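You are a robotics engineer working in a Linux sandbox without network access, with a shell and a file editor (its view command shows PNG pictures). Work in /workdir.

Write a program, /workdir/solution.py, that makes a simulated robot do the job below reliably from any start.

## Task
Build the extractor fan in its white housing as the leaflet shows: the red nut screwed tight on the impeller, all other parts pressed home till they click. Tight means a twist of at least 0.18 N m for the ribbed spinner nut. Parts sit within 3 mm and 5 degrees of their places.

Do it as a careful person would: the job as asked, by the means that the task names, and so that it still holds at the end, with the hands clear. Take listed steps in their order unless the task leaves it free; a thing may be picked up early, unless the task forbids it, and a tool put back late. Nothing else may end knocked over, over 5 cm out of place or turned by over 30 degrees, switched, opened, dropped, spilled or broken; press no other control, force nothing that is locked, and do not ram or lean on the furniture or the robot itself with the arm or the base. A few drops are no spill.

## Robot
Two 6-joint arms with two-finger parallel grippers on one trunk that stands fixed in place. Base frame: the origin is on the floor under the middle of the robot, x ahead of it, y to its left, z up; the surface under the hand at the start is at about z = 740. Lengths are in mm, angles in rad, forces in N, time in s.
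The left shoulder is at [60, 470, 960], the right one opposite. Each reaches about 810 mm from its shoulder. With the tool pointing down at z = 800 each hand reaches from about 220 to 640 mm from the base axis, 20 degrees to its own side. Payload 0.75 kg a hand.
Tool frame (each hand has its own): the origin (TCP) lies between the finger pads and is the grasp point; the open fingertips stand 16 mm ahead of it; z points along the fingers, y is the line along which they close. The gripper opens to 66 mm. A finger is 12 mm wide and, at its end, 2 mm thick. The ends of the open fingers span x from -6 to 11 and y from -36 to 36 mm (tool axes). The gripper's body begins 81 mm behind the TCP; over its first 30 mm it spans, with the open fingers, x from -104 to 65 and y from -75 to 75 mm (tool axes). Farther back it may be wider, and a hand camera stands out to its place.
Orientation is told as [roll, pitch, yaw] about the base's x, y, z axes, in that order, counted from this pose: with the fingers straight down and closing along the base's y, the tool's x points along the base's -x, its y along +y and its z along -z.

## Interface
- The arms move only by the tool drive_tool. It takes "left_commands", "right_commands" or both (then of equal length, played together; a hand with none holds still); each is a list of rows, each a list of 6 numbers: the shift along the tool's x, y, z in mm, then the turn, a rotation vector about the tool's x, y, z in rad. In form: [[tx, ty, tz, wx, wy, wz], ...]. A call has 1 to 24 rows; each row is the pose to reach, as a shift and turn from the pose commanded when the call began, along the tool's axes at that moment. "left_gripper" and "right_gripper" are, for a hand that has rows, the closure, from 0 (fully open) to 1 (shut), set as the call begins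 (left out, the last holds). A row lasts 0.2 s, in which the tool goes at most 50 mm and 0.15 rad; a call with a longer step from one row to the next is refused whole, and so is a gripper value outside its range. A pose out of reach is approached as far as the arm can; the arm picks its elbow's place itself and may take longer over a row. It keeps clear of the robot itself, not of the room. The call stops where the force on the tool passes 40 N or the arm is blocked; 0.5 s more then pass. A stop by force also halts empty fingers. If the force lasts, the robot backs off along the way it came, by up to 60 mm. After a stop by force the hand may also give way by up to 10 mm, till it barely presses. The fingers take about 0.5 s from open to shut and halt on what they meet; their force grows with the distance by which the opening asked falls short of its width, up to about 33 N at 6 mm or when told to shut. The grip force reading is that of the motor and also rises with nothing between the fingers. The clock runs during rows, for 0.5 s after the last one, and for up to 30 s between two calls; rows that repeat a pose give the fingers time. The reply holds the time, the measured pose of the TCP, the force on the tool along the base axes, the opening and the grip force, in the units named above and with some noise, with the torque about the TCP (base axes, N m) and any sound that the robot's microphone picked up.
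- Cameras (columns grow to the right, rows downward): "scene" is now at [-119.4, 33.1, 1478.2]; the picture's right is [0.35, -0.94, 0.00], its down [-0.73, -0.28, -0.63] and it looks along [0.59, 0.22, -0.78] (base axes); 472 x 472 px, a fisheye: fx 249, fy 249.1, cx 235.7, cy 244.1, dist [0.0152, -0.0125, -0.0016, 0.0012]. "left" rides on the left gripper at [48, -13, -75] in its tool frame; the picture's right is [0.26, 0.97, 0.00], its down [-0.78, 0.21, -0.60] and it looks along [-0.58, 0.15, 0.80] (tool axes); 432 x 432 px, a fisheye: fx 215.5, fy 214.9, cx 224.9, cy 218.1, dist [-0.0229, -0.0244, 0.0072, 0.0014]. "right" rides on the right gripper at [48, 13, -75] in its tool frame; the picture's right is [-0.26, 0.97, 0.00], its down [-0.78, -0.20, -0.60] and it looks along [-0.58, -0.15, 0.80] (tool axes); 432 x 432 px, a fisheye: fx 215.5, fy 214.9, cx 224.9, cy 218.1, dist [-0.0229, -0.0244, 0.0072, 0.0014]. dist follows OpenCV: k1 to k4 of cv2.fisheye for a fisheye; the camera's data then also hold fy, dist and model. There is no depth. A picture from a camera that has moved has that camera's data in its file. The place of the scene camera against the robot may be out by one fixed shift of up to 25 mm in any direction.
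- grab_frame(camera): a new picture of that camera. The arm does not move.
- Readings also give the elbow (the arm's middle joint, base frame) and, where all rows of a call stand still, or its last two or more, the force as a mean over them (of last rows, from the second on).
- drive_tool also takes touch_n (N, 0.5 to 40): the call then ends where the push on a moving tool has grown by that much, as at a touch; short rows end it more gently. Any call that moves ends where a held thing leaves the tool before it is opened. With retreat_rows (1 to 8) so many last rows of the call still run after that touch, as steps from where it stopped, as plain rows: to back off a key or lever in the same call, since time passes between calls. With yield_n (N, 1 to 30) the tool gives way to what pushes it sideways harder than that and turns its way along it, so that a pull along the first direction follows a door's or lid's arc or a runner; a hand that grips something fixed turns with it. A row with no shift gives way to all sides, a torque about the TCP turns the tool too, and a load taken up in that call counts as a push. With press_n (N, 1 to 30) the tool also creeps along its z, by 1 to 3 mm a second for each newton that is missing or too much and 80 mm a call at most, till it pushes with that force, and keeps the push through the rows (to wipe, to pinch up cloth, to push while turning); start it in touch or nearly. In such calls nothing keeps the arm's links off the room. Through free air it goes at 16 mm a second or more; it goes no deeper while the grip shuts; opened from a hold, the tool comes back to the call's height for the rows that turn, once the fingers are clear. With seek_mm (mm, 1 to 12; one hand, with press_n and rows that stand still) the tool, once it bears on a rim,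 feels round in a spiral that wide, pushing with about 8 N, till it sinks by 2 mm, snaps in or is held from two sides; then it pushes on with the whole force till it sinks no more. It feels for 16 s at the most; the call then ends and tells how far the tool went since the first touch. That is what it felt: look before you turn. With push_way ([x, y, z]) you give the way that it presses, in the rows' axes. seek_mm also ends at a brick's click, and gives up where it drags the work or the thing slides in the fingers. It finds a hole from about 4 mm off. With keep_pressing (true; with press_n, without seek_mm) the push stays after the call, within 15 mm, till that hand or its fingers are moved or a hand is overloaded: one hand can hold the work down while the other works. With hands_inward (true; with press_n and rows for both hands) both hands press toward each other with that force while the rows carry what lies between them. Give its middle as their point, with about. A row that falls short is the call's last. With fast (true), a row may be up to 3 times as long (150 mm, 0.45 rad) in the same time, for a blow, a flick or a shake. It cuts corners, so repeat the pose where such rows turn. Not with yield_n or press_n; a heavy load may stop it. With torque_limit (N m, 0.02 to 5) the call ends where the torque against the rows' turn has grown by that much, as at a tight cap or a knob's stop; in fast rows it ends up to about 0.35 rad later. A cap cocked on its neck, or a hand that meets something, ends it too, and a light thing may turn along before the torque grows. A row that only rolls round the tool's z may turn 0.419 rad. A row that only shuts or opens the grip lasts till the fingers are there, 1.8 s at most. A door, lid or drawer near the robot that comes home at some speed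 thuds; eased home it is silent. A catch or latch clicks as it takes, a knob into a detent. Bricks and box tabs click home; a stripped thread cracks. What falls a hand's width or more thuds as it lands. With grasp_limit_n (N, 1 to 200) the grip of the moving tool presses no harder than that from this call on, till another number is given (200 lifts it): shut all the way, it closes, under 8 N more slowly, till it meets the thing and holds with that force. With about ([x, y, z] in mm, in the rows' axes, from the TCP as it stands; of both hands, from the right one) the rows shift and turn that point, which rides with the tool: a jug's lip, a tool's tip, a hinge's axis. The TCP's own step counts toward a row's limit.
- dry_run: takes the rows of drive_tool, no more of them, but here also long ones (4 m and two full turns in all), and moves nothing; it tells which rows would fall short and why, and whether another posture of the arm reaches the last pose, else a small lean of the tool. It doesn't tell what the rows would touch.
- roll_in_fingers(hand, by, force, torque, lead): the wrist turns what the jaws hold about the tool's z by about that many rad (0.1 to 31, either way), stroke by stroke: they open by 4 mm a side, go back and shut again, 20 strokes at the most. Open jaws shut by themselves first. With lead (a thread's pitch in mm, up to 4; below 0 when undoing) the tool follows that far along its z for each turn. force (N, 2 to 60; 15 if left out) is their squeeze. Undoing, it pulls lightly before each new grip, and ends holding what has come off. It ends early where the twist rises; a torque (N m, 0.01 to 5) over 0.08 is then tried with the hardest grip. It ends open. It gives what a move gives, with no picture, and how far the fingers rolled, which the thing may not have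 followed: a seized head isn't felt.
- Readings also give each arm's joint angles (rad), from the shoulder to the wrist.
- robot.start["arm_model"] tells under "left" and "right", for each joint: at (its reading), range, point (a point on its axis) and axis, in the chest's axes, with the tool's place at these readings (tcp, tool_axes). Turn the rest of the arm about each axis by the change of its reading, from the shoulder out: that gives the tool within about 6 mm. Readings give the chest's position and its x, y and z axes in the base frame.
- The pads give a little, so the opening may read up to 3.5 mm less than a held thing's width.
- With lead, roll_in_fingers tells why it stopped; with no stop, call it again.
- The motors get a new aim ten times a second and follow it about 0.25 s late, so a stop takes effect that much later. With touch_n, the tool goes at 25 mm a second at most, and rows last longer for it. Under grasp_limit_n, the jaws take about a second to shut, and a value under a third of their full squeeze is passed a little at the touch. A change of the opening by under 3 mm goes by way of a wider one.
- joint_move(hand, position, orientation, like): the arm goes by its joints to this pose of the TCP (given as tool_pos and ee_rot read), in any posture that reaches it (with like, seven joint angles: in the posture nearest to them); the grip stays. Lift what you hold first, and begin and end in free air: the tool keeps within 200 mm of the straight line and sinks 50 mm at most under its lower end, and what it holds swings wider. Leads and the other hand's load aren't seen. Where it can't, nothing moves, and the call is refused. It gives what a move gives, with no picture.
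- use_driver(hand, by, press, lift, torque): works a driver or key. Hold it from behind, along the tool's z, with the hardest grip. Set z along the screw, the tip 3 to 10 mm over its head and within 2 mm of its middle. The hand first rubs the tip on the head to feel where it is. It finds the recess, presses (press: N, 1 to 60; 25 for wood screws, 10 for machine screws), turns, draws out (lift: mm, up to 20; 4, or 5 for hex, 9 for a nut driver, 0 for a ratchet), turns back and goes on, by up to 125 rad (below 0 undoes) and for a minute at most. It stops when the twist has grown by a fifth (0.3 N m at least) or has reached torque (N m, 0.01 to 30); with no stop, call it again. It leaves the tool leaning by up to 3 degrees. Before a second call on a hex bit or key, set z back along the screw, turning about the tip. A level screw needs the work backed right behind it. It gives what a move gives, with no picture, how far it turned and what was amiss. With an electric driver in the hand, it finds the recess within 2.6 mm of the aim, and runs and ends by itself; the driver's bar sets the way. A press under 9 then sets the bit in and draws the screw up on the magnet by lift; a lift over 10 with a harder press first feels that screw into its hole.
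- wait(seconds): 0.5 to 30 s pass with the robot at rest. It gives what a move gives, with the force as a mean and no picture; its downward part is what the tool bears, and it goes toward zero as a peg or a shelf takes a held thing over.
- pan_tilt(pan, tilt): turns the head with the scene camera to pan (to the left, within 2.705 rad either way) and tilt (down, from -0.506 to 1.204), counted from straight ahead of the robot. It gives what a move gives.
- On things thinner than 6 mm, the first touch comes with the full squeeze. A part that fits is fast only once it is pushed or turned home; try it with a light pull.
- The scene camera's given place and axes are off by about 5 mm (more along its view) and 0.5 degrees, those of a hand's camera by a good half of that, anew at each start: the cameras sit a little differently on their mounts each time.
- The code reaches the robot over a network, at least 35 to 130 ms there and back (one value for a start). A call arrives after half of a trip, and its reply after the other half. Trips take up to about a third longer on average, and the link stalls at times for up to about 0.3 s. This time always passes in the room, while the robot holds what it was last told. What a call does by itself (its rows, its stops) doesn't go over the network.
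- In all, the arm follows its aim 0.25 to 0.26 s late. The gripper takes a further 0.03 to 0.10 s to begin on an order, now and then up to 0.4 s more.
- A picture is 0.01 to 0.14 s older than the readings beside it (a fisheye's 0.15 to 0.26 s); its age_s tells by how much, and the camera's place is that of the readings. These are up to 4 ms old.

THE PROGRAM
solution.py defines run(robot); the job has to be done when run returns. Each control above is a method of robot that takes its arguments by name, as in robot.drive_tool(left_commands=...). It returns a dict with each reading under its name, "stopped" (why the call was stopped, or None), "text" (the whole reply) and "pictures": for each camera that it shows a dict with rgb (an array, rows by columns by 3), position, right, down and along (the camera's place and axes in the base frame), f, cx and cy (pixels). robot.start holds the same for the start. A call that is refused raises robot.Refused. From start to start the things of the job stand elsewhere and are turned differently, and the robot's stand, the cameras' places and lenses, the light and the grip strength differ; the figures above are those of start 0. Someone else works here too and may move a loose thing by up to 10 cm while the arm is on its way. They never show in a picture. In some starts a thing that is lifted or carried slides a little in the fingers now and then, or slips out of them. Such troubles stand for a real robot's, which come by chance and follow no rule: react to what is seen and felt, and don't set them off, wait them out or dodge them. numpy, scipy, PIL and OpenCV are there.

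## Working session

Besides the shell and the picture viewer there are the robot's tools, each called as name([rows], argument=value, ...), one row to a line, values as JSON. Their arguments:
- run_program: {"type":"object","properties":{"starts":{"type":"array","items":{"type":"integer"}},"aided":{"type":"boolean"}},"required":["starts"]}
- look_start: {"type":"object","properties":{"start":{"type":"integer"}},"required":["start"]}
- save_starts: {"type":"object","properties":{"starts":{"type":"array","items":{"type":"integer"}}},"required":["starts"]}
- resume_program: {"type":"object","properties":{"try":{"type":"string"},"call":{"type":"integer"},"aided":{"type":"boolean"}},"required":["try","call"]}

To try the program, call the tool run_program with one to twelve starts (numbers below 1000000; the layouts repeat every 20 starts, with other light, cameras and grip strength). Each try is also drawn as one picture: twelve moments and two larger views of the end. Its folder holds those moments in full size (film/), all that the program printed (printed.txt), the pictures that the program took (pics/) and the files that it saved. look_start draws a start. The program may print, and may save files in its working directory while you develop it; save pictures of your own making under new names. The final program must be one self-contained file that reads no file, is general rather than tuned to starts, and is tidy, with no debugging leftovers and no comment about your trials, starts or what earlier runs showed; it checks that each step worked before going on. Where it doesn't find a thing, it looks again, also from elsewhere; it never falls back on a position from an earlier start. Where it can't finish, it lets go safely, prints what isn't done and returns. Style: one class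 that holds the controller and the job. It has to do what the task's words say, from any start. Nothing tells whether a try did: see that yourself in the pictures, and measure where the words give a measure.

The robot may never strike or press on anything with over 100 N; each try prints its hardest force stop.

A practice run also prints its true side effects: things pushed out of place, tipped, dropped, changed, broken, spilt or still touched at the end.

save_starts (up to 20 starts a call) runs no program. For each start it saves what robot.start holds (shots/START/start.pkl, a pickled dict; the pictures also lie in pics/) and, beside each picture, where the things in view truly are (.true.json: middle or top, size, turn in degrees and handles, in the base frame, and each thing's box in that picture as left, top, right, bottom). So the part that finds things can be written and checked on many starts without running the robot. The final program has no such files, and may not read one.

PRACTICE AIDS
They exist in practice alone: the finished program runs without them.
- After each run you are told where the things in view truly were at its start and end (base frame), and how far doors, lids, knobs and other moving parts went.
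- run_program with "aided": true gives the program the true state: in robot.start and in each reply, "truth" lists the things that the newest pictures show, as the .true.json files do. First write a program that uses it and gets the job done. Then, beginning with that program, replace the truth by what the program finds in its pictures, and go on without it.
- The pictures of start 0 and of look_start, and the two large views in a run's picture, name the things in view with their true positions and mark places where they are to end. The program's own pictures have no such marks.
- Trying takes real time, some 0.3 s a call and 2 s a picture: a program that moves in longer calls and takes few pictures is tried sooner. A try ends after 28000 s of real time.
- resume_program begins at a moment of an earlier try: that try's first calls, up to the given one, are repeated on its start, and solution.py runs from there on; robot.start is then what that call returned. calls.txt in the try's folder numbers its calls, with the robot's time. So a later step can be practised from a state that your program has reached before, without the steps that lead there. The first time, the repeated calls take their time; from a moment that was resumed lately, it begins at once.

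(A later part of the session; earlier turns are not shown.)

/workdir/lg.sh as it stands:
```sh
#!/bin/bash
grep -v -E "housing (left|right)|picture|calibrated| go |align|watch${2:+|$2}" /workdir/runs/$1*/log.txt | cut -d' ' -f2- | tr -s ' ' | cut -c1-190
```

run_program(starts=[2,4,8,9,10,11,17,19], aided=true)

```text
start 2: the program ran to its end; ended at 430 s after 332 calls; force stops 0; side effects: wf slat is still touched; wf slat does not stay where it was left; picture: runs/035_start2/film.png
truly, at the start (base frame, mm): fan impeller middle [651.0, 189.0, 753.0], turned -113.0 degrees; fan motor middle [534.0, 205.0, 776.0], turned -59.0 degrees; ribbed spinner nut middle [539.0, -394.0, 748.0], turned -82.0 degrees; timer module middle [638.0, -372.0, 752.0], turned -58.0 degrees; switch module middle [671.0, -430.0, 752.0], turned -81.0 degrees; fan cover middle [588.0, -229.0, 761.0], turned -86.0 degrees; grille slat middle [555.0, 383.0, 760.0], turned -121.0 degrees; grille slat middle [579.0, 369.0, 760.0], turned -121.0 degrees; grille slat middle [603.0, 355.0, 760.0], turned -121.0 degrees; grille slat middle [627.0, 340.0, 760.0], turned -121.0 degrees; grille slat middle [651.0, 326.0, 760.0], turned -121.0 degrees; slat stand middle [603.0, 355.0, 748.0], turned -121.0 degrees
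truly, at the end (base frame, mm): fan impeller middle [651.0, 189.0, 753.0], turned -113.0 degrees; fan motor middle [534.0, 205.0, 776.0], turned -59.0 degrees; capacitor middle [580.0, 72.0, 819.0], turned 4.0 degrees; timer module middle [580.0, -72.0, 819.0], turned -90.0 degrees; switch module middle [509.0, 0.0, 819.0], turned -91.0 degrees; fan cover middle [580.0, 0.0, 827.0], turned -90.0 degrees; grille slat middle [626.0, 104.0, 888.0], turned -92.0 degrees; grille slat middle [579.0, 369.0, 760.0], turned -120.0 degrees; grille slat middle [603.0, 355.0, 760.0], turned -120.0 degrees; grille slat middle [627.0, 341.0, 760.0], turned -120.0 degrees; grille slat middle [651.0, 326.0, 760.0], turned -120.0 degrees; leaflet middle [834.0, 0.0, 873.0], turned -91.0 degrees; slat stand middle [603.0, 355.0, 748.0], turned -120.0 degrees
e Setback(f'the {arm.part} was not seen in the fingers')
<run_path>.Setback: the first slat was not seen in the fingers

start 4: the program ran to its end; ended at 262 s after 194 calls; force stops 0; side effects: none; picture: runs/035_start4/film.png
truly, at the start (base frame, mm): fan impeller middle [560.0, 175.0, 753.0], turned -88.0 degrees; fan motor middle [417.0, 179.0, 776.0], turned -74.0 degrees; ribbed spinner nut middle [391.0, -360.0, 748.0], turned -59.0 degrees; capacitor middle [448.0, -386.0, 752.0], turned -88.0 degrees; timer module middle [640.0, -405.0, 752.0], turned -90.0 degrees; switch module middle [726.0, -288.0, 752.0], turned -116.0 degrees; fan cover middle [551.0, -243.0, 761.0], turned -76.0 degrees; grille slat middle [527.0, 391.0, 760.0], turned -115.0 degrees; grille slat middle [552.0, 380.0, 760.0], turned -115.0 degrees; grille slat middle [577.0, 368.0, 760.0], turned -115.0 degrees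; grille slat middle [603.0, 356.0, 760.0], turned -115.0 degrees; grille slat middle [628.0, 345.0, 760.0], turned -115.0 degrees
truly, at the end (base frame, mm): fan impeller middle [560.0, 175.0, 753.0], turned -88.0 degrees; fan motor middle [417.0, 179.0, 776.0], turned -74.0 degrees; ribbed spinner nut middle [391.0, -360.0, 748.0], turned -59.0 degrees; capacitor middle [579.0, 72.0, 819.0], turned 36.0 degrees; timer module middle [580.0, -72.0, 819.0], turned -89.0 degrees; switch module middle [709.0, -358.0, 752.0], turned -117.0 degrees; fan cover middle [551.0, -243.0, 761.0], turned -76.0 degrees; grille slat middle [527.0, 391.0, 760.0], turned -115.0 degrees; grille slat middle [552.0, 380.0, 760.0], turned -115.0 degrees; grille slat middle [577.0, 368.0, 760.0], turned -115.0 degrees; grille slat middle [603.0, 356.0, 760.0], turned -115.0 degrees; grille slat middle [628.0, 345.0, 760.0], turned -115.0 degrees; leaflet middle [801.0, -40.0, 873.0], turned -92.0 degrees; slat stand middle [577.0, 368.0, 748.0], turned -115.0 degrees
, in pick
    raise Setback(f'the {name} could not be picked up')
<run_path>.Setback: the switch could not be picked up

start 8: the program ran to its end; ended at 324 s after 234 calls; force stops 0; side effects: none; picture: runs/035_start8/film.png
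truly, at the start (base frame, mm): fan impeller middle [555.0, 232.0, 753.0], turned -86.0 degrees; fan motor middle [451.0, 178.0, 776.0], turned -79.0 degrees; ribbed spinner nut middle [491.0, -397.0, 748.0], turned -116.0 degrees; capacitor middle [434.0, -290.0, 752.0], turned -112.0 degrees; timer module middle [590.0, -433.0, 752.0], turned -109.0 degrees; switch module middle [775.0, -362.0, 752.0], turned -121.0 degrees; fan cover middle [575.0, -225.0, 761.0], turned -74.0 degrees; grille slat middle [549.0, 373.0, 760.0], turned -91.0 degrees; grille slat middle [577.0, 372.0, 760.0], turned -91.0 degrees; grille slat middle [605.0, 371.0, 760.0], turned -91.0 degrees; grille slat middle [633.0, 371.0, 760.0], turned -91.0 degrees; grille slat middle [661.0, 370.0, 760.0], turned -91.0 degrees; slat stand middle [605.0, 371.0, 748.0], turned -91.0 degrees
truly, at the end (base frame, mm): fan impeller middle [555.0, 232.0, 753.0], turned -86.0 degrees; fan motor middle [451.0, 178.0, 776.0], turned -79.0 degrees; ribbed spinner nut middle [491.0, -397.0, 748.0], turned -116.0 degrees; capacitor middle [579.0, 73.0, 820.0], turned -3.0 degrees; timer module middle [580.0, -72.0, 819.0], turned -90.0 degrees; switch module middle [458.0, -1.0, 752.0], turned -36.0 degrees; fan cover middle [575.0, -225.0, 761.0], turned -74.0 degrees; grille slat middle [549.0, 373.0, 760.0], turned -91.0 degrees; grille slat middle [577.0, 372.0, 760.0], turned -91.0 degrees; grille slat middle [605.0, 371.0, 760.0], turned -91.0 degrees; grille slat middle [633.0, 371.0, 760.0], turned -91.0 degrees; grille slat middle [661.0, 370.0, 760.0], turned -91.0 degrees; slat stand middle [605.0, 371.0, 748.0], turned -91.0 degrees
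, in pick
    raise Setback(f'the {name} could not be picked up')
<run_path>.Setback: the switch could not be picked up

start 9: the program ran to its end; ended at 462 s after 349 calls; force stops 0; side effects: wf cover is still touched; picture: runs/035_start9/film.png
truly, at the start (base frame, mm): fan impeller middle [620.0, 240.0, 753.0], turned -80.0 degrees; fan motor middle [513.0, 134.0, 776.0], turned -71.0 degrees; ribbed spinner nut middle [397.0, -253.0, 748.0], turned -79.0 degrees; capacitor middle [516.0, -436.0, 752.0], turned -98.0 degrees; timer module middle [632.0, -430.0, 752.0], turned -112.0 degrees; switch module middle [717.0, -394.0, 752.0], turned -102.0 degrees; fan cover middle [588.0, -231.0, 761.0], turned -68.0 degrees; grille slat middle [565.0, 393.0, 760.0], turned -99.0 degrees; grille slat middle [593.0, 389.0, 760.0], turned -99.0 degrees; grille slat middle [620.0, 384.0, 760.0], turned -99.0 degrees; grille slat middle [648.0, 379.0, 760.0], turned -99.0 degrees; grille slat middle [675.0, 375.0, 760.0], turned -99.0 degrees
truly, at the end (base frame, mm): fan impeller middle [620.0, 240.0, 753.0], turned -80.0 degrees; fan motor middle [513.0, 134.0, 776.0], turned -71.0 degrees; ribbed spinner nut middle [397.0, -253.0, 748.0], turned -79.0 degrees; capacitor middle [579.0, 73.0, 819.0], turned 35.0 degrees; timer module middle [580.0, -72.0, 819.0], turned -89.0 degrees; switch module middle [507.0, 0.0, 819.0], turned -90.0 degrees; fan cover middle [580.0, 0.0, 827.0], turned -90.0 degrees; grille slat middle [618.0, 0.0, 847.0], turned -90.0 degrees; grille slat middle [592.0, 376.0, 763.0], turned -94.0 degrees; grille slat middle [621.0, 366.0, 760.0], turned -92.0 degrees; grille slat middle [649.0, 365.0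, 760.0], turned -92.0 degrees; grille slat middle [677.0, 364.0, 760.0], turned -92.0 degrees; leaflet middle [885.0, 20.0, 873.0], turned -90.0 degrees; slat stand middle [621.0, 365.0, 748.0], turned -92.0 degrees
 Setback(f'the {arm.part} was not seen in the fingers')
<run_path>.Setback: the second slat was not seen in the fingers

start 10: the program ran to its end; ended at 655 s after 550 calls; force stops 0; side effects: none; picture: runs/035_start10/film.png
truly, at the start (base frame, mm): fan impeller middle [641.0, 214.0, 753.0], turned -91.0 degrees; fan motor middle [539.0, 224.0, 776.0], turned -73.0 degrees; ribbed spinner nut middle [601.0, -440.0, 748.0], turned -75.0 degrees; capacitor middle [438.0, -391.0, 752.0], turned -72.0 degrees; timer module middle [601.0, -375.0, 752.0], turned -90.0 degrees; switch module middle [726.0, -370.0, 752.0], turned -123.0 degrees; fan cover middle [552.0, -248.0, 761.0], turned -93.0 degrees; grille slat middle [426.0, 335.0, 760.0], turned -67.0 degrees; grille slat middle [452.0, 346.0, 760.0], turned -67.0 degrees; grille slat middle [477.0, 357.0, 760.0], turned -67.0 degrees; grille slat middle [503.0, 368.0, 760.0], turned -67.0 degrees; grille slat middle [529.0, 379.0, 760.0], turned -67.0 degrees; slat stand middle [477.0, 357.0, 748.0], turned -67.0 degrees
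truly, at the end (base frame, mm): fan impeller middle [641.0, 214.0, 753.0], turned -91.0 degrees; fan motor middle [539.0, 224.0, 776.0], turned -73.0 degrees; ribbed spinner nut middle [601.0, -440.0, 748.0], turned -75.0 degrees; timer module middle [580.0, -72.0, 819.0], turned -89.0 degrees; fan cover middle [580.0, 0.0, 827.0], turned -90.0 degrees; grille slat middle [618.0, 0.0, 847.0], turned -90.0 degrees; grille slat middle [600.0, 3.0, 852.0], turned -91.0 degrees; grille slat middle [580.0, 0.0, 846.0], turned -90.0 degrees; grille slat middle [561.0, 0.0, 846.0], turned -90.0 degrees; grille slat middle [542.0, 0.0, 846.0], turned -90.0 degrees; slat stand middle [476.0, 357.0, 748.0], turned -67.0 degrees; leaflet middle [826.0, 80.0, 873.0], turned -83.0 degrees

start 11: the program ran to its end; ended at 207 s after 146 calls; force stops 0; side effects: none; picture: runs/035_start11/film.png
truly, at the start (base frame, mm): fan impeller middle [616.0, 177.0, 753.0], turned -109.0 degrees; fan motor middle [416.0, 152.0, 776.0], turned -114.0 degrees; ribbed spinner nut middle [414.0, -354.0, 748.0], turned -85.0 degrees; capacitor middle [550.0, -361.0, 752.0], turned -108.0 degrees; timer module middle [746.0, -309.0, 752.0], turned -121.0 degrees; switch module middle [678.0, -299.0, 752.0], turned -101.0 degrees; fan cover middle [513.0, -229.0, 761.0], turned -90.0 degrees; grille slat middle [397.0, 332.0, 760.0], turned -93.0 degrees; grille slat middle [425.0, 330.0, 760.0], turned -93.0 degrees; grille slat middle [453.0, 329.0, 760.0], turned -93.0 degrees; grille slat middle [481.0, 327.0, 760.0], turned -93.0 degrees; grille slat middle [509.0, 326.0, 760.0], turned -93.0 degrees; slat stand middle [453.0, 329.0, 748.0], turned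 -93.0 degrees
truly, at the end (base frame, mm): fan impeller middle [616.0, 177.0, 753.0], turned -109.0 degrees; fan motor middle [416.0, 152.0, 776.0], turned -114.0 degrees; capacitor middle [580.0, 72.0, 819.0], turned -47.0 degrees; timer module middle [746.0, -309.0, 752.0], turned -121.0 degrees; switch module middle [678.0, -299.0, 752.0], turned -101.0 degrees; fan cover middle [513.0, -229.0, 761.0], turned -90.0 degrees; grille slat middle [397.0, 332.0, 760.0], turned -93.0 degrees; grille slat middle [425.0, 330.0, 760.0], turned -93.0 degrees; grille slat middle [453.0, 329.0, 760.0], turned -93.0 degrees; grille slat middle [481.0, 327.0, 760.0], turned -93.0 degrees; grille slat middle [509.0, 326.0, 760.0], turned -93.0 degrees; slat stand middle [453.0, 329.0, 748.0], turned -93.0 degrees; leaflet middle [910.0, 16.0, 873.0], turned -91.0 degrees
 Setback(f'the {name} stands where no hand can take it')
<run_path>.Setback: the timer stands where no hand can take it

start 17: the program ran to its end; ended at 392 s after 296 calls; force stops 1, the hardest at 40 N; side effects: wf cover is still touched; picture: runs/035_start17/film.png
truly, at the start (base frame, mm): fan impeller middle [642.0, 200.0, 753.0], turned -86.0 degrees; fan motor middle [475.0, 155.0, 776.0], turned -70.0 degrees; ribbed spinner nut middle [381.0, -398.0, 748.0], turned -59.0 degrees; capacitor middle [509.0, -425.0, 752.0], turned -68.0 degrees; timer module middle [644.0, -399.0, 752.0], turned -119.0 degrees; switch module middle [768.0, -288.0, 752.0], turned -94.0 degrees; fan cover middle [522.0, -216.0, 761.0], turned -82.0 degrees; grille slat middle [446.0, 374.0, 760.0], turned -78.0 degrees; grille slat middle [473.0, 380.0, 760.0], turned -78.0 degrees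; grille slat middle [500.0, 386.0, 760.0], turned -78.0 degrees; grille slat middle [528.0, 392.0, 760.0], turned -78.0 degrees; grille slat middle [555.0, 397.0, 760.0], turned -78.0 degrees
truly, at the end (base frame, mm): fan impeller middle [642.0, 200.0, 753.0], turned -86.0 degrees; fan motor middle [475.0, 155.0, 776.0], turned -70.0 degrees; ribbed spinner nut middle [381.0, -398.0, 748.0], turned -59.0 degrees; capacitor middle [579.0, 73.0, 819.0], turned 61.0 degrees; timer module middle [580.0, -69.0, 821.0], turned -90.0 degrees; switch module middle [508.0, 0.0, 818.0], turned -90.0 degrees; fan cover middle [589.0, -167.0, 851.0], turned -89.0 degrees; grille slat middle [446.0, 374.0, 760.0], turned -78.0 degrees; grille slat middle [473.0, 380.0, 760.0], turned -78.0 degrees; grille slat middle [500.0, 386.0, 760.0], turned -78.0 degrees; grille slat middle [528.0, 392.0, 760.0], turned -78.0 degrees; grille slat middle [555.0, 397.0, 760.0], turned -78.0 degrees; slat stand middle [500.0, 386.0, 748.0], turned -78.0 degrees; leaflet middle [868.0, 130.0, 873.0], turned -81.0 degrees
go
    raise Setback(f'the {hand} arm was stopped on its way')
<run_path>.Setback: the right arm was stopped on its way

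start 19: the program ran to its end; ended at 175 s after 123 calls; force stops 0; side effects: none; picture: runs/035_start19/film.png
truly, at the start (base frame, mm): fan impeller middle [595.0, 170.0, 753.0], turned -96.0 degrees; fan motor middle [481.0, 210.0, 776.0], turned -63.0 degrees; ribbed spinner nut middle [467.0, -380.0, 748.0], turned -117.0 degrees; capacitor middle [586.0, -398.0, 752.0], turned -53.0 degrees; timer module middle [640.0, -327.0, 752.0], turned -93.0 degrees; switch module middle [759.0, -362.0, 752.0], turned -100.0 degrees; fan cover middle [451.0, -218.0, 761.0], turned -54.0 degrees; grille slat middle [512.0, 376.0, 760.0], turned -114.0 degrees; grille slat middle [538.0, 364.0, 760.0], turned -114.0 degrees; grille slat middle [564.0, 353.0, 760.0], turned -114.0 degrees; grille slat middle [589.0, 342.0, 760.0], turned -114.0 degrees; grille slat middle [615.0, 330.0, 760.0], turned -114.0 degrees; slat stand middle [564.0, 353.0, 748.0], turned -114.0 degrees
truly, at the end (base frame, mm): fan motor middle [481.0, 210.0, 776.0], turned -63.0 degrees; ribbed spinner nut middle [467.0, -380.0, 748.0], turned -117.0 degrees; capacitor middle [491.0, -15.0, 752.0], turned 36.0 degrees; timer module middle [640.0, -327.0, 752.0], turned -93.0 degrees; switch module middle [759.0, -362.0, 752.0], turned -100.0 degrees; fan cover middle [451.0, -218.0, 761.0], turned -54.0 degrees; grille slat middle [512.0, 376.0, 760.0], turned -114.0 degrees; grille slat middle [538.0, 364.0, 760.0], turned -114.0 degrees; grille slat middle [564.0, 353.0, 760.0], turned -114.0 degrees; slat stand middle [564.0, 353.0, 748.0], turned -114.0 degrees; leaflet middle [818.0, 30.0, 873.0], turned -89.0 degrees
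n pick
    raise Setback(f'the {name} could not be picked up')
<run_path>.Setback: the capacitor could not be picked up
```

```bash
cd /workdir; cat > st.sh <<'E'
#!/bin/bash
for d in /workdir/runs/$1*; do echo "$(basename $d): $(grep -E "RESULT|Error|stopped in|heard: .*(pop|thud|crack)|Setback" $d/log.txt | grep -v 'torque grew' | sed -E 's/^[0-9.]+ //; s/ RESULT / /; s/ slat//; s/\(the readings.*//; s/; the comm.*//' | tr -s ' ' | cut -c1-200 | tr '\n' ';')"; done
E
chmod +x st.sh; ./st.sh 035
```

```text
035_start10: c141 capacitor 1;c179 timer 1;c226 switch 1;c264 cover 1; c299 !! heard: pop;c324 first -1;c361 second 1;c444 third 1;c496 fourth 1;c549 fifth 1;
035_start11: c145 capacitor 1;run:1493 experiment:1510 fit_part:1442 fetch:1154 Error Setback('the timer stands where no hand can take it');
035_start17: c146 capacitor 1;c183 timer 1;c251 switch 1; c296 !! stopped in row 11 (right hand): the force on the tool passed its limit at 40 N ;run:1493 experiment:1510 fit_part:1443 present:1247 go:869 Error Setback('the right arm was stopped on its way');
035_start19: run:1493 experiment:1510 fit_part:1442 fetch:1159 pick:1146 Error Setback('the capacitor could not be picked up');
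035_start2: c148 capacitor 1;c192 timer 1;c236 switch 1;c271 cover 1;run:1493 experiment:1510 fit_slat:1426 insert:1270_entered:1418 present:1250 Error Setback('the first slat was not seen in the fingers');
035_start4: c146 capacitor 1;c190 timer 1;run:1493 experiment:1510 fit_part:1442 fetch:1159 pick:1146 Error Setback('the switch could not be picked up');
035_start8: c146 capacitor 1;c182 timer 1;run:1493 experiment:1510 fit_part:1442 fetch:1159 pick:1146 Error Setback('the switch could not be picked up');
035_start9: c147 capacitor 1;c183 timer 1;c223 switch 1;c268 cover 1; c304 !! heard: pop;c311 first -1;run:1493 experiment:1510 fit_slat:1425 present:1250 Error Setback('the second was not seen in the fingers');
```

```bash
cd /workdir && for s in 19 8 4; do echo "== $s"; ./lg.sh 035_start$s 'settled|lower|checkpoint' | tail -9 | cut -c1-150; done; echo == 11; ./lg.sh 035_start11 'settled|lower|checkpoint' | grep -E "spot|Err" | cut -c1-120
```

```text
== 19
c93 gripped capacitor 16.20
 truth capacitor 400 3 752 y37 t0
c110 spot capacitor 1.00 0.85 33 T[401.2 0.2 740.5 0.1 -0.4 90.7]
 truth capacitor 491 -15 752 y36 t0
c113 near capacitor 0.38 34 0.00 T[401. 0.7 741.2 0.1 -0.4 90.7]
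c116 near capacitor 0.23 34 0.00 T[401. 0.7 741.2 0.1 -0.4 90.7]
c119 gripped capacitor 0.00
c123 spot capacitor 1.00 0.00 0 T[488. -18.8 740. 0. 0. 0. ]
experiment:1510 fit_part:1442 fetch:1159 pick:1146 Error Setback('the capacitor could not be picked up')
== 8
c202 gripped switch 31.30
 truth switch 396 4 752 y-34 t0
c221 spot switch 0.99 0.70 40 T[400.3 2.8 740. 0. -0. 53.3]
 truth switch 458 -1 752 y-36 t0
c224 near switch 0.34 42 0.03 T[400.8 4.1 738.3 0. -0. 55.6]
c227 near switch 0.23 46 0.00 T[400.7 4.3 738. 0. -0. 55.4]
c230 gripped switch 0.00
c234 spot switch 0.97 0.73 33 T[463.3 -2.6 739.9 -0. -0. 50.2]
experiment:1510 fit_part:1442 fetch:1159 pick:1146 Error Setback('the switch could not be picked up')
== 4
c156 near timer 0.52 112 0.46 T[ 640.7 -407.7 739.4 -0. -0. 0.2]
c162 gripped timer 14.80
 truth timer 581 -72 841 y-90 t1
c173 measure timer 0.71 53 [ 1.07 -0.23 2.67 0.91 0.01 0.03] T[ 1.8 -72.9 23.7 1.2 -0.1 -0.1] [29, 21, 28, 37]
 c187 !! heard: snap
c190 RESULT timer 1
 truth switch 709 -358 752 y-117 t0; timer 580 -72 819 y-89 t2
c194 spot switch 0.55 0.36 13 T[ 695. -356.3 740. 0. 0. -82.1]
experiment:1510 fit_part:1442 fetch:1159 pick:1146 Error Setback('the switch could not be picked up')
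== 11
c69 spot cover 0.99 0.73 340 T[ 515.4 -225.7 742.6 0. 0. 0.2]
c69 spot nut 1.00 0.54 30 T[ 415.3 -351.5 740.2 0. -0. 0. ]
c69 spot capacitor 0.97 0.41 18 T[ 554.5 -359.4 740.2 0. 0. 0. ]
c69 spot timer 0.86 0.59 23 T[ 752.1 -305.6 739.9 -0. 0. 137.7]
c69 spot switch 0.86 0.66 25 T[ 683.2 -295.5 740.2 0. -0. -12.2]
c79 spot motor 0.49 0.60 106 T[416.7 151.1 740.5 -0. -0. 0. ]
c79 spot impeller 0.93 0.73 143 T[617.8 177.8 740. 0. -0. 12.4]
c79 spot stand 0.87 0.74 1023 T[452.9 330.2 741.4 -0. -0. -2.8]
c84 spot capacitor 1.00 0.64 25 T[ 554.4 -357.1 740.6 -0. 0. -0. ]
c111 spot capacitor 1.00 0.71 27 T[400.9 4.1 740.6 0. 0. 0. ]
experiment:1510 fit_part:1442 fetch:1154 Error Setback('the timer stands where no hand can take it')
```

```bash
cd /workdir && echo == 17; ./lg.sh 035_start17 'checkpoint|near|spot' | sed -n '/RESULT timer/,$p' | cut -c1-130 | awk 'NR<12 || /truth|measure|heard|RESULT|gripped|stopped/'; grep " go " runs/035_start17/log.txt | tail -3;  echo == 9; ./lg.sh 035_start9 'checkpoint|spot' | sed -n '/RESULT cover/,$p' | cut -c1-150
```

```text
== 17
c183 RESULT timer 1
 truth timer 580 -72 819 y-91 t1
c196 settled right 2 [ 0.57 0.16 0.44 0.15 -0.25 0.03]
c198 gripped switch 27.20
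c205 settled right 1 [-0.62 1.22 1.1 0.09 0.16 0.16]
c206 lower 0.00 [ 0.1 -0.1 2.01 0.04 0.1 -0.06] 27.20
c207 lower 0 [ 1.16 -2.29 2.85 -0.33 -0.37 -0.42] 27.20
c208 lower 2.00 [-0.36 -0.46 -0.22 -0.08 0.12 -0.11] 27.20
c209 lower 0 [-0.18 -0.47 -0.23 0.24 0.05 -0.38] 27.20
c210 lower 2.00 [ 0.25 -0.72 -0.24 -0.13 -0.1 -0.14] 27.20
 truth switch 400 -2 752 y-12 t0
c226 gripped switch 26.90
 truth switch 508 0 839 y-90 t1
c237 measure switch 0.68 54 [-0.52 -0.13 -6.2 0.02 -1.2 0.55] T[-72.2 0.1 14.3 0.2 -1.4 0.3] [29, 18, 29, 36]
 c248 !! heard: snap
c251 RESULT switch 1
 truth switch 508 0 818 y-90 t1
 truth cover 468 -233 761 y-81 t0
c271 gripped cover 0.00
 truth cover 470 -234 761 y-82 t0
 truth cover 480 -231 761 y-82 t0
c292 gripped cover 35.50
 c296 !! stopped in row 11 (right hand): the force on the tool passed its limit at 40 N (the readings are from after the stop); th
experiment:1510 fit_part:1443 present:1247 go:869 Error Setback('the right arm was stopped on its way')
367.6 c276 go right 17.28 0.00 T[ 539.2 -292.3  816.7  -11.   134.6    4.6]
383.7 c292 go left 57.25 0.00 T[483.8 115.7 936.1  73.  126.5 -24.4]
387.5 c294 go right 15.68 9.67 T[577.2 -68.3 874.4  -0.4 136.    0.3]
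== 9
c268 RESULT cover 1
 truth cover 580 0 827 y-90 t0
c272 near stand 0.75 403 T[619.1 391.4 740.3 -0. -0. -9. ]
c275 near stand 0.63 568 T[619.2 391.5 740.4 -0. -0. -9. ]
c277 settled left 1 [-0.5 -0.2 -0.43 -0.34 0.11 -0.29]
c279 gripped first slat 4.00 T[573.4 456.1 777.8 100.5 86.1 -55.1]
c288 settled left 2 [ 0.59 -0.43 1.6 -0.31 -0.41 -0.28]
 truth slat 593 389 760 y-100 t0; slat 616 -2 869 y-90 t6; slat 620 384 760 y-100 t0; slat 648 379 760 y-100 t0; slat stand 620 384 748 y-100 t0
 truth slat 675 375 760 y-100 t0
c293 measure first slat 0.70 114 [ 0.48 -3.17 -1.04 -0.09 -0.01 0.03] T[38.3 -2.6 52.1 0.2 -5.6 0.3] [79, 13, 34, 47, 83, 81, 37, 27]
c297 settled left 3 [ 0.05 -0.37 -0.8 0.23 0.67 0. ]
c298 lower 0.00 [ 0.78 0.46 12.58 -0.06 0.08 0.17] 4.00
c299 lower 0 [ 1.15 -0.11 12.59 -0.21 -0.09 0.07] 4.00
c300 lower 2.50 [ 1.56 -0.45 12.53 -0.31 0.02 0.05] 4.00
c300 sweep 0 [ 1.52 1.1 12.62]
c301 sweep -3 [1.13 0.29 5.62]
 truth slat 617 1 852 y-90 t7
c303 measure first slat 0.74 73 [ 0.02 0.03 -0.85 -0.16 -0.02 -0. ] T[39.2 0.3 33.8 -0.2 -5.7 0.6] [53]
 c304 !! heard: pop
 truth slat 618 0 847 y-90 t0
c310 measure first slat 0.54 119 [ 0.68 -0.31 1.31 0.42 0.02 -0.01] T[38.7 -0.3 30.3 0.4 0. -0. ] [64]
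c311 RESULT first slat -1
c316 near stand 0.75 337 T[618.8 388.4 740.5 0. -0. -9.1]
c320 near stand 0.62 584 T[619.1 389. 740.1 -0. -0. -9.3]
c330 settled left 8 [-1.01 -1.07 -4.28 4.77 51.09 42.78]
c332 gripped second slat 0.00 T[588.9 459. 771.5 135.7 15.3 -17.2]
c344 settled left 3 [ 3.48 -0.85 15.52 -4.31 -0.02 0.17]
 c345 !! heard: snap
 truth slat 592 376 763 y-94 t4; slat 621 366 760 y-92 t0; slat 649 365 760 y-92 t0; slat 677 364 760 y-92 t0; slat stand 621 365 748 y-92 t0
c349 measure second slat 0.35 50 [-0.32 -7.93 4.31 -7.12 -0.01 0.15] T[14.8 -4. 24. 0.4 -2.7 -0.3] [17, 19, 6, 18, 15, 5, 7, 7]
experiment:1510 fit_slat:1425 present:1250 Error Setback('the second slat was not seen in the fingers')
```

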